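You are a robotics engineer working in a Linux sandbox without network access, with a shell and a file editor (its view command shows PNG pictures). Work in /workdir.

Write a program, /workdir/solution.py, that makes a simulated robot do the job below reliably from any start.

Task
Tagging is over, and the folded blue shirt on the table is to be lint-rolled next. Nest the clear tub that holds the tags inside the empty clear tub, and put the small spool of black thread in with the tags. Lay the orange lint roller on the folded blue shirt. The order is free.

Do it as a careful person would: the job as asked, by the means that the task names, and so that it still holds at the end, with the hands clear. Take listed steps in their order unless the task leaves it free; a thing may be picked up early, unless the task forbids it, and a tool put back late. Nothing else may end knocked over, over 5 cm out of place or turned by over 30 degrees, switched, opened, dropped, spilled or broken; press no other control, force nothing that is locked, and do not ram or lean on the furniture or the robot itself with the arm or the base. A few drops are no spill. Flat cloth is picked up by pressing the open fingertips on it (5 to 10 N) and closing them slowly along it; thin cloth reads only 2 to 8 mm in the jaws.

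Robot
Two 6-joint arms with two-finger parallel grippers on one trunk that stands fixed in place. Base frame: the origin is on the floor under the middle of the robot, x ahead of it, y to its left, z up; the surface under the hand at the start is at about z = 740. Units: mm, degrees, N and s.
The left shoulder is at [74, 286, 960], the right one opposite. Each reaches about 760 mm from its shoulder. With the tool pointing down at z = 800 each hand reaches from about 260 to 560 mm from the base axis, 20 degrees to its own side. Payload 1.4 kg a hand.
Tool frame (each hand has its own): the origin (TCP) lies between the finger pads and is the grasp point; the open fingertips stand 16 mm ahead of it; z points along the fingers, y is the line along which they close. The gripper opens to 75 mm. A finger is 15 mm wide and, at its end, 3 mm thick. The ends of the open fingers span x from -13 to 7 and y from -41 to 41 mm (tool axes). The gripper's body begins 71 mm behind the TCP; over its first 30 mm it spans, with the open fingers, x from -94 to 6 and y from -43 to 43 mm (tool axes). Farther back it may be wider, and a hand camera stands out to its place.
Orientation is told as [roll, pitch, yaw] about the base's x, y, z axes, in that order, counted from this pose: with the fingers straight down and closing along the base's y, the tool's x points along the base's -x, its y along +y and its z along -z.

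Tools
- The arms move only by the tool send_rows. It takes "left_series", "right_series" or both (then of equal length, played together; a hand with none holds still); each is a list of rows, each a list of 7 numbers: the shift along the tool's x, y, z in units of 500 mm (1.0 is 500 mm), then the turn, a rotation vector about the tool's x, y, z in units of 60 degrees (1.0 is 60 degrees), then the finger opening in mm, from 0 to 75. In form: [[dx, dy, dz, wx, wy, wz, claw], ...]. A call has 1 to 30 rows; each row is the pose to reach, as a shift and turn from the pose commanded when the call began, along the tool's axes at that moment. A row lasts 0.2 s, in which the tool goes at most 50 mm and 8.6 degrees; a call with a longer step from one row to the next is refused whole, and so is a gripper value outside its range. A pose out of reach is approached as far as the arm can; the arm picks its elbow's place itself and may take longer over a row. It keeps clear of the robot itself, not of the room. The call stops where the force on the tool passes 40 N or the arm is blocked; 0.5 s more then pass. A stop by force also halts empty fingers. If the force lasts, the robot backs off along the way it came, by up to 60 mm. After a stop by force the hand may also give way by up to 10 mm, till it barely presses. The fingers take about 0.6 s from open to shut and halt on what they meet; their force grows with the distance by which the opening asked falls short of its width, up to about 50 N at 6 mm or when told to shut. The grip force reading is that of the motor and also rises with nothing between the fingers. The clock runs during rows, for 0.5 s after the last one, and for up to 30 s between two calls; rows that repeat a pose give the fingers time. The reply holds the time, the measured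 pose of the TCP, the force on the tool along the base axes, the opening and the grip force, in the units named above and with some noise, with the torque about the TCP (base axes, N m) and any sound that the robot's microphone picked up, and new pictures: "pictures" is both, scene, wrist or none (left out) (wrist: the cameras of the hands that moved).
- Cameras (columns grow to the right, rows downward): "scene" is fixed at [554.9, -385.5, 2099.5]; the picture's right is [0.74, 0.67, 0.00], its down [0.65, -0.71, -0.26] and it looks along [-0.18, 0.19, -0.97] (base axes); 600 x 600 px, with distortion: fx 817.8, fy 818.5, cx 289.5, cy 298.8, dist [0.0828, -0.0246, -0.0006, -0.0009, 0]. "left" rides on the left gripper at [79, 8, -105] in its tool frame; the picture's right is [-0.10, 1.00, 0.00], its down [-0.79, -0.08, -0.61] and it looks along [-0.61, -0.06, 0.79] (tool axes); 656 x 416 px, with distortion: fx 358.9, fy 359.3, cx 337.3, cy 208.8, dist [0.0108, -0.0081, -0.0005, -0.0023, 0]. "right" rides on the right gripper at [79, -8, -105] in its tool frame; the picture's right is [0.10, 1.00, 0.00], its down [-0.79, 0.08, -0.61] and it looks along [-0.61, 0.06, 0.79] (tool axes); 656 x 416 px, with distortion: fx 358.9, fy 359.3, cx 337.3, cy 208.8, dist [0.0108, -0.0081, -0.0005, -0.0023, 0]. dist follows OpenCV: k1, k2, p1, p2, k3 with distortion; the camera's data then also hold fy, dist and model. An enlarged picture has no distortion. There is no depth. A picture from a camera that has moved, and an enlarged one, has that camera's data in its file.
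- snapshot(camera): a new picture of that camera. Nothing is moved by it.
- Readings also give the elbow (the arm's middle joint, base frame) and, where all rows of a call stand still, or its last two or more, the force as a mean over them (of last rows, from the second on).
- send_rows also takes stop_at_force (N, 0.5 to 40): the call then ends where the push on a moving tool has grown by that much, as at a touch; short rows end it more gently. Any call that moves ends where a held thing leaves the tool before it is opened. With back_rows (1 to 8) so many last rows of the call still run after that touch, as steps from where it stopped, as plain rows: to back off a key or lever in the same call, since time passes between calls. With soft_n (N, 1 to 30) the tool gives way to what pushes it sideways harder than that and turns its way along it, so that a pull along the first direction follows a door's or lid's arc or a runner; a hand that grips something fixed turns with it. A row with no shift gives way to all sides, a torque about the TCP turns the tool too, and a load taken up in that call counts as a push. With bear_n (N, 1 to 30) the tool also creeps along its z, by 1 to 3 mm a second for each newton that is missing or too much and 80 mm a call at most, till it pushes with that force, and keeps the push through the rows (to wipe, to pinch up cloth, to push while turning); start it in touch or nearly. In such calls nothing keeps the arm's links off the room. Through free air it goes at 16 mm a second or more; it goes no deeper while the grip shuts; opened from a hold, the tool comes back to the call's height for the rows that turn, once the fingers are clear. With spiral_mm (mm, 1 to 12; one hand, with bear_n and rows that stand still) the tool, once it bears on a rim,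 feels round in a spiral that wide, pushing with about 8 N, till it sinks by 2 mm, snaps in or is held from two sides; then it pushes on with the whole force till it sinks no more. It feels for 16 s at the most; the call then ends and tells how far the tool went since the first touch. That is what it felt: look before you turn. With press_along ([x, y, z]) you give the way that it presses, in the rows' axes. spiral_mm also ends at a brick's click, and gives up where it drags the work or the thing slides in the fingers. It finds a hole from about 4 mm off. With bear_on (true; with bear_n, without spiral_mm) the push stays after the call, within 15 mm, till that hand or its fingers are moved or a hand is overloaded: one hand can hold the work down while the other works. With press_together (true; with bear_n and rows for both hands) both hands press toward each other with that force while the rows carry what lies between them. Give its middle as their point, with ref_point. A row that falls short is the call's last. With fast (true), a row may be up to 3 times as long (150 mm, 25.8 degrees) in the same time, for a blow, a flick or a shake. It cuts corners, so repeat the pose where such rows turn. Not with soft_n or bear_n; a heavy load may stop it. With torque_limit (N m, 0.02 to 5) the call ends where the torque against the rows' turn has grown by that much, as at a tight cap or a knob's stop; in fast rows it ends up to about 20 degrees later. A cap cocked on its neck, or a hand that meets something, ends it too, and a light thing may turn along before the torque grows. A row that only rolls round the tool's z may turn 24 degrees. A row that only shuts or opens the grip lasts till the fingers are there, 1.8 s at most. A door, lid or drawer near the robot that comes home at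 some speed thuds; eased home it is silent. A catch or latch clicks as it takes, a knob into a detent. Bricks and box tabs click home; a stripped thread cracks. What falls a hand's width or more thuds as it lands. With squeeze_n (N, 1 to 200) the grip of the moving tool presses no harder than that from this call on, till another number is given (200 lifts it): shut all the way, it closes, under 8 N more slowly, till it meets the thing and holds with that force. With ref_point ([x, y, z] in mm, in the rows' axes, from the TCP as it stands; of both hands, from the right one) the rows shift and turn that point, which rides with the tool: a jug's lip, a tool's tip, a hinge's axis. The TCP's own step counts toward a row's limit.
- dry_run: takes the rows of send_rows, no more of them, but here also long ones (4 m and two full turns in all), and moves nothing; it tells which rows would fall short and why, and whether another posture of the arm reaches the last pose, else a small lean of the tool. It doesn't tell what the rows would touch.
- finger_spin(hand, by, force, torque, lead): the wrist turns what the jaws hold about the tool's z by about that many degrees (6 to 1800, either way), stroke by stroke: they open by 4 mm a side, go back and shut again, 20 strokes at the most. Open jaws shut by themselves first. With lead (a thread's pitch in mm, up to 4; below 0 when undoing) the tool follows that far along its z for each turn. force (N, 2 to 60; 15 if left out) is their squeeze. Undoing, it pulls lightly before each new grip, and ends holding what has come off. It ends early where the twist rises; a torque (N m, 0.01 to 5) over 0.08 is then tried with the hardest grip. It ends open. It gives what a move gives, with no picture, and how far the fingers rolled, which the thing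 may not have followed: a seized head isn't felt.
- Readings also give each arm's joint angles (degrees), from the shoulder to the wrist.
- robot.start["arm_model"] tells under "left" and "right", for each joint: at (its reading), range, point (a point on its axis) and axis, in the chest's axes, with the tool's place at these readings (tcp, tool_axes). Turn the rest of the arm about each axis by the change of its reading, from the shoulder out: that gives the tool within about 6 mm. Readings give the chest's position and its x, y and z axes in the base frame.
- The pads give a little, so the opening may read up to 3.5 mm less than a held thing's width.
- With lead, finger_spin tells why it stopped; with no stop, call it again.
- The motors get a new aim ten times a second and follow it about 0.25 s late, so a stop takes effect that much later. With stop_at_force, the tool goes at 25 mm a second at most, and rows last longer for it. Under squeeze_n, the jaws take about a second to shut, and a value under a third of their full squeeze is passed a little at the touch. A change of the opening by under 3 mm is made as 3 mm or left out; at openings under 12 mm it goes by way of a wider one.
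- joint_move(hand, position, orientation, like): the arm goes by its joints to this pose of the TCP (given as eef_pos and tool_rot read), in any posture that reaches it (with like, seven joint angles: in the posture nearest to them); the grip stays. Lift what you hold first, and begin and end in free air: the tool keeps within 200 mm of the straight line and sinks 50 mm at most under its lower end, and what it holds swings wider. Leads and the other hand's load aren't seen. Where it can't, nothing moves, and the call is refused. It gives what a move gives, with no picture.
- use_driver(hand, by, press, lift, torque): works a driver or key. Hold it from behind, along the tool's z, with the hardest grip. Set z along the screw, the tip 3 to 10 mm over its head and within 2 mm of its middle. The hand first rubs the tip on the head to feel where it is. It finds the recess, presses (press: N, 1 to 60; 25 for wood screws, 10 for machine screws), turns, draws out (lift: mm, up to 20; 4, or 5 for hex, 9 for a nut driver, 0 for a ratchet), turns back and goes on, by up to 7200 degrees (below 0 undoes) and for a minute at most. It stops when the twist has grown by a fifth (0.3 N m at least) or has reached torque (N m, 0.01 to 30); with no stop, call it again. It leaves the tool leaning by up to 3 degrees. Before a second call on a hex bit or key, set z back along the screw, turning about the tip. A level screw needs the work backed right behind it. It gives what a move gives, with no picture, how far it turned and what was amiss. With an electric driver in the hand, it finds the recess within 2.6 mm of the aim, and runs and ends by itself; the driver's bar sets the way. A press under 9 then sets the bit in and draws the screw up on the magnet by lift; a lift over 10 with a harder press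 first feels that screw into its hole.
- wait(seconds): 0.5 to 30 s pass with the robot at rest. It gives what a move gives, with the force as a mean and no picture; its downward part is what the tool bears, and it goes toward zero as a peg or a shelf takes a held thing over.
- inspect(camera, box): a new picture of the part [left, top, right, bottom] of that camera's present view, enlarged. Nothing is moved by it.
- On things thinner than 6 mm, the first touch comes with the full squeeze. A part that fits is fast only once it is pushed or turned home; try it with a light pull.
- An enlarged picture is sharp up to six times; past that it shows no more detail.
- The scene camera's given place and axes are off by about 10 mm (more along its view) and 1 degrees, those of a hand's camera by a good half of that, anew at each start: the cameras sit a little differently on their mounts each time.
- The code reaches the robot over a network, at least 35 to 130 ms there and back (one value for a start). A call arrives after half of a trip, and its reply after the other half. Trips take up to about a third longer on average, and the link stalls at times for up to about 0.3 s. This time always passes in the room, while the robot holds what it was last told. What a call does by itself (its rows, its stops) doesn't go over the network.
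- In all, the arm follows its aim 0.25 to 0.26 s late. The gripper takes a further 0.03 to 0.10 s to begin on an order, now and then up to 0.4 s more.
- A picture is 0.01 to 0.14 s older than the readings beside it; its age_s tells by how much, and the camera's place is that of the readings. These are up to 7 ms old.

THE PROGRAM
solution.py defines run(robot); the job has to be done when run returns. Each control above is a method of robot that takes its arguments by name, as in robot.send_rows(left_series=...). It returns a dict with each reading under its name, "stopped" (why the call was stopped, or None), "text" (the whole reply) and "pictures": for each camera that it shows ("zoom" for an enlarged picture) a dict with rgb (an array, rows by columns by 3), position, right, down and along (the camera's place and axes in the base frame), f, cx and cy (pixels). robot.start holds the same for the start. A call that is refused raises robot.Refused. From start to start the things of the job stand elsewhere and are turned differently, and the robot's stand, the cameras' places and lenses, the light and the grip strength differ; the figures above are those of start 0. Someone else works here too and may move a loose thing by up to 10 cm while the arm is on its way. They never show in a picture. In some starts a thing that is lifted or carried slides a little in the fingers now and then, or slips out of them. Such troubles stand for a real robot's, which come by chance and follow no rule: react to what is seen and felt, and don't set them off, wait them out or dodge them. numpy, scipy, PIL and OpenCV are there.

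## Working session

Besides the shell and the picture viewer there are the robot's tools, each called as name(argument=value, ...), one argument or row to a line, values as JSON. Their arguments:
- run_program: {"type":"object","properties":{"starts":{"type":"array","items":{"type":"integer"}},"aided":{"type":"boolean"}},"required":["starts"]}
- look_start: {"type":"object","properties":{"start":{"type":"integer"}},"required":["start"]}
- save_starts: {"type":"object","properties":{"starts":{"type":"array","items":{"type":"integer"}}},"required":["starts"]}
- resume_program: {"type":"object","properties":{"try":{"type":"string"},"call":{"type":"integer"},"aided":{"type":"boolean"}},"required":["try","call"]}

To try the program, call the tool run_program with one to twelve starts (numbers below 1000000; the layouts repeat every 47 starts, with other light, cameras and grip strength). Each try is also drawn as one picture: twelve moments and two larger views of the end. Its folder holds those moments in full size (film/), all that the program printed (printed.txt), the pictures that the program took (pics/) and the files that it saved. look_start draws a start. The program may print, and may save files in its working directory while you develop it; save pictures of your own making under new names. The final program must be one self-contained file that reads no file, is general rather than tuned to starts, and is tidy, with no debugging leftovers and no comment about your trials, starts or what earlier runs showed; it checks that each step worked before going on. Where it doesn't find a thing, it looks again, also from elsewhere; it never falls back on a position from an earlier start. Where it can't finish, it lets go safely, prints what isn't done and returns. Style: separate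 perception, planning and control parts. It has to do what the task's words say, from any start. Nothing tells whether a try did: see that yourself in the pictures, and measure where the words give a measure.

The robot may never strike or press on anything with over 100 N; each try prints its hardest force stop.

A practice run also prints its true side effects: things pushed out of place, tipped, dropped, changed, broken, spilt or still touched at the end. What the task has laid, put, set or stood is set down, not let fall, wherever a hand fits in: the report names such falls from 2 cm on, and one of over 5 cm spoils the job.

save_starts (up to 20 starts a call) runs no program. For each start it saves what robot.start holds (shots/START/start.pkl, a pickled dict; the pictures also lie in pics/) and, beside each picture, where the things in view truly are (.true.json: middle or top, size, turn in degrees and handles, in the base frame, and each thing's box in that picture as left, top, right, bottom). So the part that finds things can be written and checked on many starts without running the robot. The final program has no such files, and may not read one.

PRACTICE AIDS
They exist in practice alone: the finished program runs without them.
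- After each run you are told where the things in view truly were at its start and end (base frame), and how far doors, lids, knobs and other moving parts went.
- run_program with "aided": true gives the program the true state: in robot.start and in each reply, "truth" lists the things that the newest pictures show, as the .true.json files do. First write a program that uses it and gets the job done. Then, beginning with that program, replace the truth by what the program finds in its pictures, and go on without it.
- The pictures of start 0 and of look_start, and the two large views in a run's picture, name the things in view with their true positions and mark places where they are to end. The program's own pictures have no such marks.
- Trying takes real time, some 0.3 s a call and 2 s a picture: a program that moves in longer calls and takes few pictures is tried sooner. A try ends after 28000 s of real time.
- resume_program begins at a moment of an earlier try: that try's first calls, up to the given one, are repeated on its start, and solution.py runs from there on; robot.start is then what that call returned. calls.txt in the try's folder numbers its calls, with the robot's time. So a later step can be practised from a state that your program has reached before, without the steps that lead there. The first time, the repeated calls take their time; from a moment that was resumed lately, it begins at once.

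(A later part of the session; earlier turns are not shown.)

```bash
cd /workdir; cat parts/28_hand.py parts/30_things.py
```

```text
# ======================================================================================
# Perception: the hand in its own camera
# ======================================================================================

# A finger, in tool axes: its back as (thickness, z) at x = 7, and the far edge of its pad as (x, z).
FINGER_BACK = np.array([[1.8, 15.0], [2.8, 10.0], [4.2, 3.0], [5.6, -5.0], [8.0, -13.0], [12.0, -23.0],
                        [16.5, -35.0], [20.5, -45.0], [22.7, -51.0], [23.0, -57.0]])
FINGER_PAD = np.array([[5.0, 17.0], [-5.0, 16.7], [-8.5, 15.3], [-18.0, 3.5], [-25.5, -9.0], [-32.0, -20.0],
                       [-37.0, -31.0]])
WIDE_OPEN = 75.0


def finger_lines(gap, side):
    back = np.stack([np.full(len(FINGER_BACK), 7.0), side * (gap / 2 + FINGER_BACK[:, 0]), FINGER_BACK[:, 1]], axis=1)
    pad = np.stack([FINGER_PAD[:, 0], np.full(len(FINGER_PAD), side * gap / 2), FINGER_PAD[:, 1]], axis=1)
    return back, pad


def line_edges(corners, paler, spacing):
    parts = []
    for start, end in zip(corners[:-1], corners[1:]):
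        count = max(1, int(round(np.linalg.norm(end - start) / spacing)))
        points = start + (np.arange(count)[:, None] + 0.5) / count * (end - start)
        parts.append(Edges(points, np.tile(unit(end - start), (count, 1)), np.tile(paler, (count, 1))))
    return Edges.join(parts)


def open_finger_edges():
    parts = []
    for side in (-1, 1):
        back, pad = finger_lines(WIDE_OPEN, side)
        parts += [line_edges(back[:-1], [0.0, side, 0.0], 1.5), line_edges(pad[:-1], [0.0, -side, 0.0], 1.5)]
    return Edges.join(parts)


def find_open_fingers(view, told_tool):
    """Where the tool truly is, for the view's pose, as its open fingers show."""
    edges, image = open_finger_edges(), view.redness()
    along = view.pose[:3, :3]
    poses = poses_around(told_tool, lattice((14, 1.0), (14, 1.0), (22, 2.0)) @ along.T)
    best = poses[np.argmax(edge_evidence(view, image, edges.part(np.s_[::3]), poses, 2.5, 0.5))]
    return fit_edges(view, blur(image, 0.7), lambda _: edges, best, FREE[:, :3], (2.0, 1.5, 1.0, 1.0), 0.12)


def fill_hull(view, mask, points):
    local = transform(inverse(view.pose), points)
    pixels = view.pixels(local[local[:, 2] > 15.0])
    if len(pixels) >= 3:
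        cv2.fillConvexPoly(mask, cv2.convexHull(np.rint(pixels).astype(np.int32)), 1)


def block_fingers(view, tool, gap):
    """Marks what the fingers and the gripper's body hide."""
    mask = np.zeros_like(view.blocked)
    for side in (-1, 1):
        back, pad = finger_lines(gap, side)
        pad = np.vstack([pad, [[-60.0, side * gap / 2, -60.0]]])
        for top, bottom in ((18.0, -5.1), (4.0, -23.1), (-8.0, -61.0)):
            part = np.vstack([back, pad, back * [1, 0, 1] + [0, side * gap / 2, 0]])
            fill_hull(view, mask, transform(tool, part[(part[:, 2] <= top) & (part[:, 2] >= bottom)]))
    body = [(x, y, z) for x in (7.0, -90.0) for y in (-gap / 2 - 24, gap / 2 + 24) for z in (-58.0, -80.0)]
    fill_hull(view, mask, transform(tool, body))
    fill_hull(view, mask, transform(tool, [(x, y, z) for x in (7.0, -90.0) for y in (-45, 45) for z in (-58.0, -80.0)]))
    view.blocked |= cv2.dilate(mask, disc(5))


# ======================================================================================
# Perception: the things of the job
# ======================================================================================

def cylinder_edges(radius, low, high, eye, spacing, pale_inside=True, rims="outline"):
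    """The outline of a cylinder about z as seen from `eye`, or its side lines with the rims that face the eye."""
    sign = 1.0 if pale_inside else -1.0
    bearing, spread = np.arctan2(eye[1], eye[0]), np.arccos(min(radius / max(np.hypot(*eye[:2]), 1e-6), 1.0))
    parts = []
    for angle in (bearing - spread, bearing + spread) if spread > 0 and high - low > 2 * spacing else ():
        outward = np.array([np.cos(angle), np.sin(angle), 0.0])
        parts.append(line_edges(radius * outward + np.outer([low + 1, high - 1], UP), -sign * outward, spacing))
    angles = np.linspace(0, 2 * np.pi, int(2 * np.pi * radius / spacing), endpoint=False)
    outward = np.stack([np.cos(angles), np.sin(angles), 0 * angles], axis=1)
    side_shows = np.abs(wrap(angles - bearing)) < spread
    for z, facing in ((low, -1.0), (high, 1.0)):
        cap_shows = facing * (eye[2] - z) > 0
        keep = {"outline": side_shows != cap_shows, "facing": side_shows, "none": side_shows & False}[rims]
        inward = np.where(side_shows[:, None], -facing * UP, -outward)
        parts.append(Edges((radius * outward + z * UP)[keep], np.cross(UP, outward)[keep], sign * inward[keep]))
    return Edges.join(parts)


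def eye_in(pose, view):
    return transform(inverse(pose), view.pose[:3, 3])


def match_shape(layers, kernels, grid, half_size, yaws, count, spacing):
    """The places and turns at which kernels, given as functions of (x, y), best match the rendered layers."""
    cells = int(half_size / grid.step)
    x, y = np.meshgrid(*[np.arange(-cells, cells + 1) * grid.step] * 2)
    best, best_yaw = np.full(layers[0].shape, -np.inf, np.float32), np.zeros(layers[0].shape)
    for yaw in yaws:
        along, across = x * np.cos(yaw) + y * np.sin(yaw), y * np.cos(yaw) - x * np.sin(yaw)
        score = sum(cv2.filter2D(layer, -1, kernel(along, across).astype(np.float32), borderType=cv2.BORDER_CONSTANT)
                    for layer, kernel in zip(layers, kernels))
        best_yaw[score > best] = yaw
        best = np.maximum(best, score)
    found = []
    for _ in range(count):
        _, score, _, cell = cv2.minMaxLoc(best)
        found.append((*grid.place(cell), best_yaw[cell[::-1]]))
        cv2.circle(best, cell, int(spacing / grid.step), -1e9, -1)
    return found


def contrast(bright, dark):
    return bright / bright.sum() - dark / dark.sum()


def rounded_distance(x, y, half_x, half_y, radius):
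    dx, dy = np.abs(x) - half_x + radius, np.abs(y) - half_y + radius
    return np.hypot(np.maximum(dx, 0), np.maximum(dy, 0)) + np.minimum(np.maximum(dx, dy), 0) - radius


def level_layer(view, image, grid, z, low, high):
    """The image on the level z, scaled so that `low` to `high` becomes 0 to 1."""
    scale = view.focal[0] / (view.pose[2, 3] - z)
    layer, seen = grid.render(view, blur(image, 0.35 * grid.step * scale), z)
    return (np.clip((layer - low) / (high - low), 0.0, 1.0) * seen).astype(np.float32)


def settle(view, image, shape, pose, shifts, turns, blur_mm, cap):
    """The pose near the given one whose edges the image bears out best."""
    edges = shape(pose)
    skip = max(1, len(edges.points) // 110)
    poses = poses_around(pose, shifts, turns)
    blur_px = max(1.0, blur_mm * float(view.pixels_per_mm(pose[:3, 3])))
    return poses[np.argmax(edge_evidence(view, image, edges.part(np.s_[::skip]), poses, blur_px, cap))]


def level_shifts(half, step):
    return lattice((half, step), (half, step), (0, 1))


def yaw_turns(half_degrees, step_degrees):
    return rad(lattice((0, 1), (0, 1), (half_degrees, step_degrees)))


class Tub:
    """Origin under the middle of the base; x across, y along the tub. Rings: half x, half y, corner radius, z."""

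    FLANGE_OUT, FLANGE_IN = (62.5, 89.5, 30.9, 51.0), (58.1, 85.2, 26.2, 49.5)
    LEDGE_OUT, LEDGE_IN = (59.7, 86.8, 28.2, 36.6), (54.1, 81.2, 22.3, 35.0)
    BASE = (45.5, 72.5, 14.0, 1.0)
    HEIGHT, NESTED_RISE, TAGS_Z = 51.0, 16.0, 8.0
    EDGES = Edges.join([ring_edges(ring, 71, pale_inside) for ring, pale_inside in
                        ((FLANGE_OUT, True), (FLANGE_IN, False), (LEDGE_OUT, True), (LEDGE_IN, False))])

    @staticmethod
    def shape(_):
        return Tub.EDGES

    @staticmethod
    def sight(eye, points):
        """For rays from the eye through the points: the layers of plastic on each, and whether it may meet the tags."""
        def inside(ring, z):
            at = eye + (points - eye) * ((z - eye[2]) / (points[..., 2:] - eye[2]))
            return 0.5 - 0.5 * np.tanh(rounded_distance(at[..., 0], at[..., 1], *ring[:3]) / 1.1)

        rings = (Tub.FLANGE_OUT, Tub.FLANGE_IN, Tub.LEDGE_OUT, Tub.LEDGE_IN, Tub.BASE)
        flange, mouth, ledge, throat, base = (inside(ring, ring[3]) for ring in rings)
        layers = flange - mouth + ledge - throat + 0.3 * np.maximum.reduce([mouth, throat, base])
        return layers, np.maximum(base, inside(Tub.BASE, 24.0)) > 0.15

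    @staticmethod
    def rim_agreement(view, image, poses, rises, lag):
        """For tubs stacked at these rises over each pose: how each cut across the rim bears them out, and if it counts.

        What is compared is the change of whiteness over `lag` samples; a cut counts if it shows against the wood.
        """
        rim, outward = rounded_outline(*Tub.FLANGE_OUT, 48)
        points = rim[:, None] + np.arange(-24.0, 20.1, 1.2)[:, None] * outward[:, None]
        eye = eye_in(poses[len(poses) // 2], view)
        layers, tags = zip(*(Tub.sight(eye - rise * UP, points - rise * UP) for rise in rises))
        pixels = view.project(placed(poses, points.reshape(-1, 3))).reshape(len(poses), *points.shape[:2], 2)
        usable, whiteness = view.sees(pixels) & ~np.any(tags, axis=0), sample(image, pixels)
        seen, expected = ((values[..., lag:] - values[..., :-lag]) * (usable[..., lag:] & usable[..., :-lag])
                          for values in (whiteness, 1 - 0.5 ** sum(layers)))
        power = np.sum(expected ** 2, axis=-1)
        agreement = np.sum(seen * expected, axis=-1) / np.sqrt((np.sum(seen ** 2, axis=-1) + 0.02) * (power + 0.01))
        return agreement, (power > 0.3) & (whiteness[..., -1] < WOOD_WHITENESS)

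    @staticmethod
    def match(view, pose, span, rises=(0.0,)):
        """The level pose near the given one at which a stack of tubs best explains the picture."""
        image = blur(view.whiteness(), 0.7)
        for shifts, turns, lag in ((level_shifts(span, 2.5), yaw_turns(2, 2), 4),
                                   (level_shifts(3.0, 1.0), yaw_turns(3, 1), 3),
                                   (level_shifts(1.0, 0.5), yaw_turns(0.5, 0.5), 3)):
            poses = poses_around(pose, shifts, turns)
            agreement, counts = Tub.rim_agreement(view, image, poses, rises, lag)
            best = np.argmax(np.sum(np.maximum(agreement, 0.0) ** 2, axis=1))
            pose = poses[best]
        return Fit(pose, agreement[best, counts[best]].sum() / max(counts[best].sum(), 12), counts[best].mean())

    @staticmethod
    def fit_held(view, pose, tool):
        """Fits a tub that hangs in the fingers, where it may have slid and swung about the pinch."""
        image, pinch = view.whiteness(), tool @ make_pose(position=(0.0, 0.0, 10.0))
        moves = [make_pose(turn(swing), shift) for swing in rad(lattice((21, 1.5), (21, 3), (0, 1)))
                 for shift in lattice((12, 4), (0, 1), (6, 3))]
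        poses = pinch @ np.array(moves) @ (inverse(pinch) @ pose)
        best = poses[np.argmax(edge_evidence(view, image, Tub.EDGES.part(np.s_[::3]), poses, 3.0, 0.12))]
        return fit_edges(view, blur(image, 0.7), Tub.shape, best, FREE)

    @staticmethod
    def fit(view, pose, span):
        """Fits a tub that stands on the table or, if the pose is that high, in the other tub."""
        return Tub.match(view, pose, span, (0.0, -Tub.NESTED_RISE) if pose[2, 3] > TABLE_Z + 8.0 else (0.0,))

    @staticmethod
    def fit_height(view, pose):
        """Fits a single tub whose height is left free."""
        image = view.whiteness()
        pose = settle(view, image, Tub.shape, pose, level_shifts(9, 1.5), yaw_turns(3, 1.5), 0.9, 0.12)
        image = blur(image, 0.7)
        rough = fit_edges(view, image, Tub.shape, pose, ON_TABLE, (2.5, 2.0))
        return fit_edges(view, image, Tub.shape, rough.pose, UPRIGHT, (2.5, 2.0, 2.0, 1.5, 1.5))

    @staticmethod
    def places(view, grid):
        """The likeliest poses of tubs on the table."""
        def band(outer, inner):
            def kernel(x, y):
                off = np.abs(rounded_distance(x, y, *((np.array(outer) + inner)[:3] / 2)))
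                return contrast(np.exp(-(off / 2.5) ** 2), np.exp(-(off / 8.0) ** 2))
            return kernel

        layers = [level_layer(view, view.whiteness(), grid, TABLE_Z + z, -0.75, -0.15) for z in (50.0, 36.0)]
        kernels = [band(Tub.FLANGE_OUT, Tub.FLANGE_IN), band(Tub.LEDGE_OUT, Tub.LEDGE_IN)]
        return [flat_pose(*place) for place in match_shape(layers, kernels, grid, 115, rad(np.arange(0, 180, 4.0)), 5, 60)]

    @staticmethod
    def dark_share(view, pose):
        """How much of the tub's floor is covered by black tags."""
        pixels = view.project(transform(pose, lattice((36, 2), (62, 2), (0, 1)) + Tub.TAGS_Z * UP))
        colours = sample(view.log_rgb, pixels)[view.sees(pixels)]
        return float(np.mean((colours[:, 0] < 4.45) & (colours[:, 2] - colours[:, 0] > -0.2))) if len(colours) else 0.0

    @staticmethod
    def body():
        return np.vstack([rounded_outline(*ring, 36)[0] for ring in (Tub.FLANGE_OUT, Tub.LEDGE_OUT, Tub.BASE)])


class Spool:
    """Origin in its middle; z along its axis."""

    RADIUS, HALF, FLANGE, THREAD, HOLE = 14.0, 21.3, 2.2, 12.2, 3.4

    @staticmethod
    def standing(x, y, floor=TABLE_Z):
        return flat_pose(x, y, 0.0, floor + Spool.HALF)

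    @staticmethod
    def lying(x, y, yaw, floor=TABLE_Z):
        return flat_pose(x, y, yaw, floor + Spool.RADIUS) @ make_pose(turn([0.0, np.pi / 2, 0.0]))

    @staticmethod
    def stands(pose):
        return abs(pose[2, 2]) > 0.7

    @staticmethod
    def edges(view, pose):
        eye, inner = eye_in(pose, view), Spool.HALF - Spool.FLANGE
        parts = [cylinder_edges(Spool.RADIUS, low, high, eye, 1.8)
                 for low, high in ((inner, Spool.HALF), (-Spool.HALF, -inner))]
        parts.append(cylinder_edges(Spool.THREAD, -inner, inner, eye, 2.5, False, "none"))
        if abs(unit(eye)[2]) > 0.5:
            parts.append(ring_edges((Spool.HOLE,) * 3 + (np.sign(eye[2]) * Spool.HALF,), 14, False))
        edges = Edges.join(parts)
        sight = edges.points[:, None] + np.arange(1.0, 60.0, 0.7)[:, None] * unit(eye - edges.points)[:, None]
        radial, axial = np.hypot(sight[..., 0], sight[..., 1]), np.abs(sight[..., 2])
        solid = (axial < Spool.HALF - 0.1) & (radial < np.where(axial > inner, Spool.RADIUS - 0.1, Spool.THREAD - 0.3))
        shows = ~solid.any(axis=1)
        return edges.part(shows)

    @staticmethod
    def fit(view, pose, span):
        def shape(at):
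            return Spool.edges(view, at)

        image = view.paleness()
        turns = yaw_turns(0, 1) if Spool.stands(pose) else yaw_turns(12, 4)
        pose = settle(view, image, shape, pose, level_shifts(span, 1.0), turns, 0.8, 0.4)
        return fit_edges(view, blur(image, 0.7), shape, pose, ON_TABLE, (2.0, 1.5, 1.5, 1.0), 0.12)

    @staticmethod
    def search(view, grid, floor=TABLE_Z):
        def top(x, y):
            r = np.hypot(x, y)
            return contrast((r > 5) & (r < 12.5), (r > 15.5) & (r < 20)) + 0.5 * contrast((r > 5) & (r < 8), r < 3)

        def thread(x, y):
            return contrast((np.abs(x) < 17) & (np.abs(y) < 10), rounded_distance(x, y, 28, 22, 6) < 0)

        def flanges(x, y):
            return contrast((np.abs(np.abs(x) - 21) < 3) & (np.abs(y) < 12), rounded_distance(x, y, 30, 22, 6) < 0)

        pale = level_layer(view, view.paleness(), grid, floor + 2 * Spool.HALF, 4.0, 5.3)
        poses = [Spool.standing(x, y, floor) for x, y, _ in match_shape([pale], [top], grid, 22, [0.0], 8, 25)]
        layers = [level_layer(view, image, grid, floor + Spool.RADIUS, *span)
                  for image, span in ((view.redness(), (4.7, 4.0)), (view.paleness(), (4.5, 5.2)))]
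        places = match_shape(layers, [thread, flanges], grid, 38, rad(np.arange(0, 180, 15.0)), 6, 30)
        poses += [Spool.lying(*place, floor) for place in places]
        return [Spool.fit(view, pose, 6.0) for pose in poses]

    @staticmethod
    def body():
        return np.vstack([rounded_outline(*[Spool.RADIUS] * 3, z, 10)[0] for z in (-Spool.HALF, 0.0, Spool.HALF)])


class Roller:
    """As it lies: origin on the table under the middle of the roll; x toward the handle."""

    RADIUS, HALF_ROLL, MIDDLE = 23.5, 51.5, 85.0
    ARCH = np.array([[0, 23.5], [71, 35.0], [84, 37.0], [100, 36.0], [120, 32.0], [140, 25.0], [160, 16.5], [185, 7.0]])
    HANDLE = np.array([[84, 14.5], [90, 12.4], [98, 11.9], [118, 13.2], [146, 14.8], [172, 13.0], [186, 9.5], [192, 4]])
    FORK = np.array([[0, 56.5], [21, 56.5], [34, 55.5], [42, 53.5], [49, 50.5], [55, 46], [60, 40], [68, 25], [71, 8]])
    FEET = np.array([[0.0, -HALF_ROLL, 0.0], [0.0, HALF_ROLL, 0.0], [185.0, 0.0, 0.0]])
    ROLL = make_pose(turn([np.pi / 2, 0.0, 0.0]), (0.0, 0.0, RADIUS))

    @staticmethod
    def on_axis(x, y):
        return np.stack(np.broadcast_arrays(x, y, np.interp(x, *Roller.ARCH.T)), axis=-1)

    @staticmethod
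    def roll_edges(view, pose):
        eye = eye_in(pose @ Roller.ROLL, view)
        edges = cylinder_edges(Roller.RADIUS, -Roller.HALF_ROLL, Roller.HALF_ROLL, eye, 2.0, rims="facing")
        rotation = Roller.ROLL[:3, :3]
        return Edges(transform(Roller.ROLL, edges.points), edges.along @ rotation.T, edges.paler @ rotation.T)

    @staticmethod
    def handle_edges():
        return Edges.join([line_edges(Roller.on_axis(Roller.HANDLE[:, 0], side * Roller.HANDLE[:, 1]),
                                      [0.0, -side, 0.0], 2.0) for side in (-1, 1)])

    @staticmethod
    def handle_evidence(view, pose):
        """How clearly a handle's outline shows where this pose would have it."""
        edges, scale = Roller.handle_edges(), float(view.pixels_per_mm(pose[:3, 3]))
        pixels, normals = project_edges(view, edges, pose)
        colours = sample(blur(view.log_rgb, 0.5 * scale), pixels[:, None] + normals[:, None] * scale * np.arange(-4, 4.1)[:, None])
        step = np.linalg.norm(colours[:, 2:] - colours[:, :-2], axis=-1).max(axis=1)
        visible = view.sees(pixels)
        return float(np.minimum(step[visible], 0.3).mean()) if visible.mean() > 0.3 else 0.08

    @staticmethod
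    def fit(view, pose, span):
        def shape(at):
            return Roller.roll_edges(view, at)

        image = view.paleness()
        pose = settle(view, image, shape, pose, level_shifts(span, 1.5), yaw_turns(6, 2), 1.2, 0.3)
        return fit_edges(view, blur(image, 0.7), shape, pose, ON_TABLE, (3.0, 2.5, 2.0, 1.5), 0.08)

    @staticmethod
    def search(view, grid):
        def roll(x, y):
            return contrast((np.abs(x) < 20) & (np.abs(y) < 48), rounded_distance(x, y, 36, 62, 8) < 0)

        pale = level_layer(view, view.paleness(), grid, TABLE_Z + Roller.RADIUS + 6, 4.6, 5.3)
        fits = []
        for place in match_shape([pale], [roll], grid, 72, rad(np.arange(0, 180, 7.5)), 5, 40):
            fit = Roller.fit(view, flat_pose(*place), 9.0)
            fit.pose = max((fit.pose, fit.pose @ flat_pose(0, 0, np.pi, 0)), key=lambda at: Roller.handle_evidence(view, at))
            fits.append(fit)
        return fits

    @staticmethod
    def body():
        roll = np.vstack([rounded_outline(*[Roller.RADIUS] * 3, z, 10)[0] for z in np.linspace(-59, 59, 7)])
        frame = [Roller.on_axis(line[:, 0], side * line[:, 1]) + lift * UP
                 for line in (Roller.HANDLE, Roller.FORK) for side in (-1, 1) for lift in (0.0, 10.0)]
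        return np.vstack([transform(Roller.ROLL, roll)] + frame)


@dataclass
class Shirt:
    outline: np.ndarray
    whole: bool

    TOP = TABLE_Z + 4.0

    def depth_of(self, points):
        """How far inside the outline each point lies."""
        outline = self.outline.astype(np.float32)
        return np.array([cv2.pointPolygonTest(outline, (float(x), float(y)), True) for x, y in points[:, :2]])

    def middle(self):
        moments = cv2.moments(self.outline.astype(np.float32))
        return np.array([moments["m10"], moments["m01"]]) / moments["m00"]

    @staticmethod
    def search(view, grid):
        """The large blue patch with dark trim that has the most table round it."""
        layers, seen = grid.render(view, np.dstack([blur(view.log_rgb, 1.5), wood_mask(view).astype(np.float32)]), Shirt.TOP)
        white, green = layers[..., 2] - layers[..., 0], layers[..., 1] - layers[..., 0]
        blue = (seen & (white > 0.11) & (green < 0.24)).astype(np.uint8)
        blue = cv2.morphologyEx(cv2.morphologyEx(blue, cv2.MORPH_OPEN, disc(2)), cv2.MORPH_CLOSE, disc(14 / grid.step))
        best, best_wood = None, 0.3
        for contour in cv2.findContours(blue, cv2.RETR_EXTERNAL, cv2.CHAIN_APPROX_SIMPLE)[0]:
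            hull = cv2.convexHull(contour)
            if not 25000 < cv2.contourArea(hull) * grid.step ** 2 < 80000:
                continue
            patch = cv2.fillConvexPoly(np.zeros_like(blue), hull, 1)
            around = cv2.dilate(patch, disc(16 / grid.step)) > patch
            wood = float(np.mean(layers[..., 3][around & seen] > 0.5))
            if wood > best_wood and np.mean(white[patch > 0] > 0.38) > 0.04:
                best, best_wood = Shirt(grid.place(hull[:, 0]), bool(seen[around].mean() > 0.9)), wood
        return best
```

```bash
cd /workdir; cat parts/35_layout.py parts/40_kin.py parts/60_arm.py
```

```text
# ======================================================================================
# Perception: the layout, a dict from each thing's name to its pose (for the shirt, its outline)
# ======================================================================================

WORK_AREA = Grid([30.0, -820.0], [980.0, 780.0], 2.0)


def grid_around(pose, half):
    return Grid(pose[:2, 3] - half, pose[:2, 3] + half, 2.0)


def best_fit(fits, least):
    return max((fit for fit in fits if fit.share > least and fit.in_view > 0.3), key=lambda fit: fit.share, default=None)


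def find_tubs(view, grid):
    found, fits = {}, []
    for pose in Tub.places(view, grid):
        single = Tub.fit(view, pose, 20.0)
        if Tub.dark_share(view, single.pose) < 0.08:
            fits.append((single, {"empty tub": single.pose}))
        else:
            nest = Tub.match(view, pose, 20.0, (0.0, Tub.NESTED_RISE))
            fits += [(single, {"tag tub": single.pose}),
                     (nest, {"empty tub": nest.pose, "tag tub": raised(nest.pose, Tub.NESTED_RISE)})]
    note("tubs", [(list(tubs), fit.pose[:2, 3], fit.share, fit.in_view) for fit, tubs in fits if fit.share > 0.7])
    for fit, tubs in sorted(fits, key=lambda item: -item[0].share):
        apart = all(gap_between(fit.pose, pose)[0] > 110.0 for pose in found.values())
        if fit.share > 0.92 - 0.2 * fit.in_view and fit.in_view > 0.35 and apart and not set(tubs) & set(found):
            found.update(tubs)
    return found


def is_inside(spool, tub):
    x, y, _ = transform(inverse(tub), spool[:3, 3])
    return rounded_distance(x, y, *Tub.FLANGE_IN[:3]) < -6.0


def find_spool(view, grid, tub):
    fits = Spool.search(view, grid)
    if tub is not None:
        inside = Spool.search(view, grid_around(tub, 120.0), tub[2, 3] + Tub.TAGS_Z)
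        fits = [fit for fit in fits if not is_inside(fit.pose, tub)] + [fit for fit in inside if is_inside(fit.pose, tub)]
    note("spool", [(fit.pose[:3, 3], Spool.stands(fit.pose), fit.share) for fit in sorted(fits, key=lambda fit: -fit.share)[:3]])
    fit = best_fit(fits, 0.68)
    return {"spool": fit.pose} if fit else {}


def find_roller(view, grid):
    fit = best_fit([fit for fit in Roller.search(view, grid) if Roller.handle_evidence(view, fit.pose) > 0.13], 0.62)
    note("roller", fit and (fit.pose[:2, 3], fit.share, Roller.handle_evidence(view, fit.pose)))
    return {"roller": fit.pose} if fit else {}


def find_things(view, grid, names, tag_tub=None):
    """Those of the named things that the view shows within the grid; tubs are always sought as a pair."""
    found = find_tubs(view, grid) if {"tag tub", "empty tub"} & set(names) else {}
    if "spool" in names:
        found.update(find_spool(view, grid, found.get("tag tub", tag_tub)))
    if "roller" in names:
        found.update(find_roller(view, grid))
    if "shirt" in names:
        found["shirt"] = Shirt.search(view, grid)
    return {name: pose for name, pose in found.items() if pose is not None}


def confirm(view, name, pose):
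    """The thing's exact pose if a hand's view shows it near the given one, else None."""
    kind, least = {"spool": (Spool, 0.55), "roller": (Roller, 0.55)}.get(name, (Tub, 0.8))
    fit = kind.fit(view, pose, 12.0)
    note("confirm", name, (inverse(pose) @ fit.pose)[:3, 3], np.degrees(gap_between(pose, fit.pose)[1]), fit.share, fit.in_view)
    if kind is not Roller:
        return fit.pose if fit.share > least and fit.in_view > 0.2 else None
    note("handle", Roller.handle_evidence(view, pose))
    if fit.share > least and fit.in_view > 0.6:
        return shifted(pose, fit.pose[:3, 3] - pose[:3, 3])
    return pose if Roller.handle_evidence(view, pose) > 0.16 else None


def tubs_are_nested(layout):
    upper, lower = layout["tag tub"], layout["empty tub"]
    return gap_between(upper, raised(lower, Tub.NESTED_RISE))[0] < 6.0 and tilt_of(upper) < rad(5)


def spool_is_with_tags(layout):
    return is_inside(layout["spool"], layout["tag tub"])


def roller_is_on_shirt(layout):
    return layout["shirt"].depth_of(transform(layout["roller"], Roller.FEET)).min() > 5.0


class SceneCamera:
    """The fixed camera. Its first survey sets the map that all poses refer to."""

    def __init__(self, robot):
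        self.robot = robot
        self.view = self.cast = self.table = None

    def _picture(self):
        size = np.array(self.robot.start["pictures"]["scene"]["rgb"].shape[1::-1])
        corners = [0.325 * size * [column, row] for row in range(3) for column in range(3)]
        boxes = [np.rint([*corner, *(corner + 0.35 * size)]).astype(int).tolist() for corner in corners]
        return stitch([self.robot.inspect(camera="scene", box=box)["pictures"]["zoom"] for box in boxes])

    def survey(self):
        view = self._picture()
        if self.view is None:
            self.cast = colour_cast(view)
            tubs = [Tub.fit_height(view, pose) for pose in Tub.places(view.balanced(self.cast), WORK_AREA)]
            heights = [fit.pose[2, 3] for fit in tubs if fit.share > 0.55]
            view.pose = raised(view.pose, np.clip(TABLE_Z - np.mean(heights or [TABLE_Z]), -45.0, 45.0))
            self.table = TableMap(view)
        else:
            view.balanced(self.cast).pose = self.view.pose
        self.view = view
        return find_things(view, WORK_AREA, THINGS)

    def bare_table(self, room):
        """A test of whether points lie over bare table, with that much room round them."""
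        wood, seen = WORK_AREA.render(self.view, wood_mask(self.view).astype(np.float32), TABLE_Z)
        wood = cv2.morphologyEx((seen & (wood > 0.5)).astype(np.uint8), cv2.MORPH_CLOSE, disc(2))
        bare = cv2.erode(wood, disc(room / WORK_AREA.step), borderValue=0)
        return lambda points: bool(sample(bare, WORK_AREA.cells(points)).all())

# ======================================================================================
# Planning: the arms
# ======================================================================================

class Kinematics:
    """Closed-form inverse kinematics of one arm: a swivel, three parallel hinges, a side hinge, a roll."""

    JOINTS = [0, 1, 3, 4, 5, 6]

    def __init__(self, start, hand):
        model = start["arm_model"][hand]
        chest = make_pose(np.array(start["chest axes"], float).T, start["chest position"])
        points = transform(chest, model["point"])[self.JOINTS]
        axes = unit(np.array(model["axis"], float)[self.JOINTS] @ chest[:3, :3].T)
        tool = chest @ make_pose(np.array(model["tool_axes"], float).T, model["tcp"])
        self.limits = rad(np.array(model["range"], float)[self.JOINTS])
        self.base = points[0, :2]
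        self.shoulder = np.array([np.linalg.norm(points[1, :2] - self.base), points[1, 2]])
        self.upper_arm = np.linalg.norm(points[2] - points[1])
        self.forearm = np.linalg.norm(points[3] - points[2])
        wrist = points[5] + axes[5] * ((points[4] - points[5]) @ axes[5])
        self.wrist_link = np.linalg.norm(wrist - points[3])
        self.wrist_in_tool = transform(inverse(tool), wrist)
        outward = unit(np.append(points[3, :2] - self.base, 0.0))
        across = np.cross(UP, outward)
        side_axis = unit(np.cross(across, tool[:3, 2]))
        own_axes = np.array([UP, across, across, across, -side_axis, tool[:3, 2]])
        self.signs = np.sign(np.sum(own_axes * axes, axis=1))
        angles = self._angles(tool[None])[0][0]
        self.zero = wrap(rad(np.array(model["at"], float)[self.JOINTS]) - self.signs * angles)

    def _angles(self, poses):
        tool_y, tool_z = poses[:, :3, 1], poses[:, :3, 2]
        wrist = poses[:, :3, :3] @ self.wrist_in_tool + poses[:, :3, 3]
        offset = wrist[:, :2] - self.base
        swivel = np.arctan2(offset[:, 1], offset[:, 0])
        outward = np.stack([np.cos(swivel), np.sin(swivel), 0 * swivel], axis=1)
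        across = np.cross(UP, outward)
        link_pitch = np.arctan2(-tool_z[:, 2], np.sum(tool_z * outward, axis=1))
        out = np.linalg.norm(offset, axis=1) - self.wrist_link * np.cos(link_pitch) - self.shoulder[0]
        up = wrist[:, 2] + self.wrist_link * np.sin(link_pitch) - self.shoulder[1]
        span = np.hypot(out, up)
        a, b = self.upper_arm, self.forearm
        bend = np.arccos(np.clip((span ** 2 - a * a - b * b) / (2 * a * b), -1.0, 1.0))
        lift = np.arctan2(-up, out) - np.arctan2(b * np.sin(bend), a + b * np.cos(bend))
        side = np.arcsin(np.clip(np.sum(tool_z * across, axis=1), -1.0, 1.0))
        side_axis = unit(np.cross(across, tool_z))
        unrolled_y = np.cross(tool_z, side_axis)
        roll = np.arctan2(-np.sum(tool_y * side_axis, axis=1), np.sum(tool_y * unrolled_y, axis=1))
        angles = np.stack([swivel, lift, bend, link_pitch - lift - bend, side, roll], axis=1)
        return angles, a + b - span

    def solve(self, poses):
        """Joint angles for tool poses, and how much farther the arm could stretch at each."""
        angles, spare = self._angles(np.asarray(poses).reshape(-1, 4, 4))
        middle = self.limits.mean(axis=1)
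        return wrap(self.signs * angles + self.zero - middle) + middle, spare

    def margin(self, poses, offsets=0.0):
        """Room left to the nearest limit, in mm of stretch or degrees of a joint; below zero is out of reach."""
        joints, spare = self.solve(poses)
        room = np.minimum(joints - offsets - self.limits[:, 0], self.limits[:, 1] - joints + offsets)
        return np.minimum(np.degrees(room.min(axis=1)), spare)

    def readings(self, pose):
        return np.insert(np.degrees(self.solve(pose)[0][0]), 2, 0.0).tolist()

    def jacobian(self, pose):
        """Shift and turn of the tool, in base axes, for a turn of each joint."""
        swivel, lift, bend = self._angles(pose[None])[0][0][:3]
        outward = np.array([np.cos(swivel), np.sin(swivel), 0.0])
        across, wrist = np.cross(UP, outward), transform(pose, self.wrist_in_tool)
        shoulder = np.append(self.base, self.shoulder[1]) + self.shoulder[0] * outward
        elbow = shoulder + self.upper_arm * (np.cos(lift) * outward - np.sin(lift) * UP)
        hinge = elbow + self.forearm * (np.cos(lift + bend) * outward - np.sin(lift + bend) * UP)
        axes = self.signs[:, None] * [UP, across, across, across, unit(np.cross(pose[:3, 2], across)), pose[:3, 2]]
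        points = np.array([np.append(self.base, 0.0), shoulder, elbow, hinge, wrist, wrist])
        return np.hstack([np.cross(axes, pose[:3, 3] - points), axes]).T


def step_between(start, end):
    return np.concatenate([end[:3, 3] - start[:3, 3], turn_vector(end[:3, :3] @ start[:3, :3].T)])


class Calibration:
    """How the tool's true pose on the table map differs from its reading.

    The difference is a small shift, turn and scale of the map plus an offset of each joint, both learnt from
    the located pictures, plus whatever the newest picture of that hand leaves unexplained.
    """

    MIDDLE = np.array([450.0, 0.0, TABLE_Z])
    SPREAD = np.concatenate([[30.0, 30.0, 2.0], rad([0.3, 0.3, 1.0]), [0.005], rad([1.5] * 12)])
    NOISE = np.concatenate([[1.5] * 3, rad([0.3] * 3)])

    def __init__(self, kinematics):
        self.kinematics = kinematics
        self.normal, self.moment = np.diag(self.SPREAD ** -2.0), np.zeros(len(self.SPREAD))
        self.values = np.zeros(len(self.SPREAD))
        self.newest = {}

    def _slopes(self, hand, read):
        slopes, arm = np.zeros((6, len(self.SPREAD))), read[:3, 3] - self.MIDDLE
        slopes[:, :6] = np.eye(6)
        slopes[:3, 3:6] = np.cross(np.eye(3), arm).T
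        slopes[:3, 6] = arm
        first = 7 + 6 * HANDS.index(hand)
        slopes[:, first:first + 6] = self.kinematics[hand].jacobian(read)
        return slopes

    def learn(self, hand, read, true):
        slopes = self._slopes(hand, read) / self.NOISE[:, None]
        self.normal += slopes.T @ slopes
        self.moment += slopes.T @ (step_between(read, true) / self.NOISE)
        self.values = np.linalg.solve(self.normal, self.moment)
        self.newest[hand] = (read, true)

    def _error(self, hand, read):
        error = self._slopes(hand, read) @ self.values
        if hand in self.newest:
            then, true = self.newest[hand]
            distance, angle = gap_between(then, read)
            left_over = step_between(then, true) - self._slopes(hand, then) @ self.values
            error = error + left_over * np.exp(-(distance / 300.0) ** 2 - (angle / rad(70)) ** 2)
        return error

    def true_pose(self, hand, read):
        return stepped(read, self._error(hand, read))

    def read_pose(self, hand, true):
        read = inverse(self.base()) @ true
        for _ in range(3):
            read = stepped(true, -self._error(hand, read))
        return read

    def base(self):
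        """The robot's base frame on the map."""
        rotation = turn(self.values[3:6])
        return make_pose(rotation, self.values[:3] + self.MIDDLE - rotation @ self.MIDDLE)

    def margin(self, hand, poses):
        """The arm's room to its limits at true poses of the tool, which may come in an array of any shape."""
        first, poses = 7 + 6 * HANDS.index(hand), np.asarray(poses)
        margins = self.kinematics[hand].margin(inverse(self.base()) @ poses, self.values[first:first + 6])
        return margins.reshape(poses.shape[:-2])



# ======================================================================================
# Control: one arm with its gripper and camera
# ======================================================================================

class Trouble(Exception):
    """A step can't go on as it was planned."""


class Arm:
    """Moves the tool to true poses on the table map, and takes located pictures."""

    FRICTION_LAG = rad([0.15, 0.65, 0.4, 0.3, 0.28, 0.3])

    def __init__(self, robot, hand, calibration):
        self.robot, self.hand, self.calibration = robot, hand, calibration
        self.kinematics = calibration.kinematics[hand]
        self.side = 1.0 if hand == "left" else -1.0
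        self.reply = robot.start
        self.commanded = self.read()
        self.opening, self.parked = WIDE_OPEN, False
        self.told_mount = inverse(View(robot.start["pictures"][hand]).read_pose) @ self.read()
        self.mount_shifts, self.cast = [], None

    def read(self):
        return read_tool_pose(self.reply, self.hand)

    def pose(self):
        return self.calibration.true_pose(self.hand, self.read())

    def gap(self):
        return self.reply[self.hand + "_finger_gap"]

    def mount(self):
        """The tool's pose in the camera's axes."""
        return shifted(self.told_mount, np.median(self.mount_shifts, axis=0) if self.mount_shifts else 0.0)

    def is_calibrated(self):
        return self.hand in self.calibration.newest

    def _swing(self, read):
        angles = Rotation.from_matrix(read[:3, :3] @ FINGERS_DOWN).as_euler("xyz", degrees=True)
        try:
            self.reply = self.robot.joint_move(hand=self.hand, position=read[:3, 3].tolist(),
                                               orientation=angles.tolist(), like=self.kinematics.readings(read))
        except self.robot.Refused as refusal:
            note("refused", read[:3, 3], str(refusal))
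            return False
        self.commanded, self.parked = self.read() if self.reply["stopped"] else read, False
        return not self.reply["stopped"]

    def _swing_to_reading(self, read):
        """Goes by the joints, through free air; where the robot finds no direct way, by way of a middle pose."""
        middle = tool_pose(np.array([330.0, self.side * 300.0, 970.0]))
        if not (self._swing(read) or (self._swing(middle) and self._swing(read))):
            raise Trouble(f"the {self.hand} arm finds no way to its next pose")

    def swing_to(self, pose):
        self._swing_to_reading(self.calibration.read_pose(self.hand, pose))

    def park(self):
        """Takes the hand to the robot's side, out of the scene camera's way."""
        if not self.parked:
            self._swing_to_reading(tool_pose(np.array([160.0, self.side * 570.0, 990.0]), self.side * rad(70)))
            self.parked = True

    def _rows(self, commands):
        steps = inverse(self.commanded) @ np.array(commands)
        rows = [[*(step[:3, 3] / 500.0), *(turn_vector(step[:3, :3]) / rad(60)), self.opening] for step in steps]
        return {self.hand + "_series": np.array(rows).tolist()}

    def _send(self, commands, **options):
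        for first in range(0, len(commands), 30):
            part = commands[first:first + 30]
            self.reply = self.robot.send_rows(**self._rows(part), **options)
            if self.reply["stopped"] or "out of reach" in self.reply["text"]:
                self.commanded = self.read()
                note(self.reply["text"][-400:])
                raise Trouble(f"the {self.hand} arm stopped: {self.reply['stopped'] or 'out of reach'}")
            self.commanded = part[-1]

    def can_follow(self, waypoints):
        reads = [self.calibration.read_pose(self.hand, pose) for pose in waypoints]
        text = self.robot.dry_run(**self._rows(reads))["text"]
        if "fall short" in text: note(text)
        return "fall short" not in text

    def follow(self, waypoints, step):
        """Goes along straight legs at `step` mm a row, leading each joint by what its friction holds it back."""
        path = [self.read()]
        for waypoint in waypoints:
            path += legs(path[-1], self.calibration.read_pose(self.hand, waypoint), step, rad(0.25 * step))
        joints = self.kinematics.solve([self.commanded] + path)[0]
        lead, commands = joints[0] - joints[1], [self.commanded]
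        for pose, way in zip(path[1:], np.sign(np.diff(joints[1:], axis=0))):
            lead = way * np.clip(way * lead, self.FRICTION_LAG, 2.5 * self.FRICTION_LAG)
            commands += legs(commands[-1], stepped(pose, self.kinematics.jacobian(pose) @ lead), 48.0, rad(8.2))
        self._send(commands[1:] + commands[-1:])

    def move_to(self, pose, step, within):
        """Goes straight to the pose and corrects what is left over."""
        for _ in range(3):
            self.follow([pose], step)
            distance, angle = gap_between(self.pose(), pose)
            note("  move", step_between(pose, self.pose())[:3], np.degrees(angle))
            if distance < within and angle < rad(0.6 * within):
                break

    def lower(self, depth):
        """Goes straight down by that much, or till the hand or its load touches something."""
        self._send(legs(self.commanded, raised(self.commanded, -depth), 5.0, 1.0), stop_at_force=12.0)

    def set_fingers(self, opening, **options):
        self.opening = opening
        self._send([self.commanded], **options)

    def locate(self, view, reply, table, hidden):
        """Finds the true pose of a view that was taken at the readings of `reply`, and learns from it."""
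        read, gap = read_tool_pose(reply, self.hand), reply[self.hand + "_finger_gap"]
        if gap > WIDE_OPEN - 0.5 and len(self.mount_shifts) < 5:
            fit = find_open_fingers(view, view.pose @ self.told_mount)
            if fit.share > 0.75:
                self.mount_shifts.append((inverse(view.pose) @ fit.pose)[:3, 3] - self.told_mount[:3, 3])
        view.pose = guess = self.calibration.true_pose(self.hand, read) @ inverse(self.mount())
        block_fingers(view, view.pose @ self.mount(), gap)
        cast = colour_cast(view) if self.cast is None else self.cast
        if table.locate(view.balanced(cast), self.is_calibrated(), hidden) and self.mount_shifts:
            self.calibration.learn(self.hand, read, view.pose @ self.mount())
            self.cast = cast
        note("look", self.hand, getattr(view, "agreement", None), step_between(guess @ self.mount(), view.pose @ self.mount())[:3], np.degrees(gap_between(guess, view.pose)[1]), len(self.mount_shifts), view=view)
        return view

    def look(self, table, hidden):
        """A located picture from the hand; `hidden` holds the points of the bodies that cover the table."""
        return self.locate(View(self.robot.snapshot(camera=self.hand)["pictures"][self.hand]), self.reply, table, hidden)
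```

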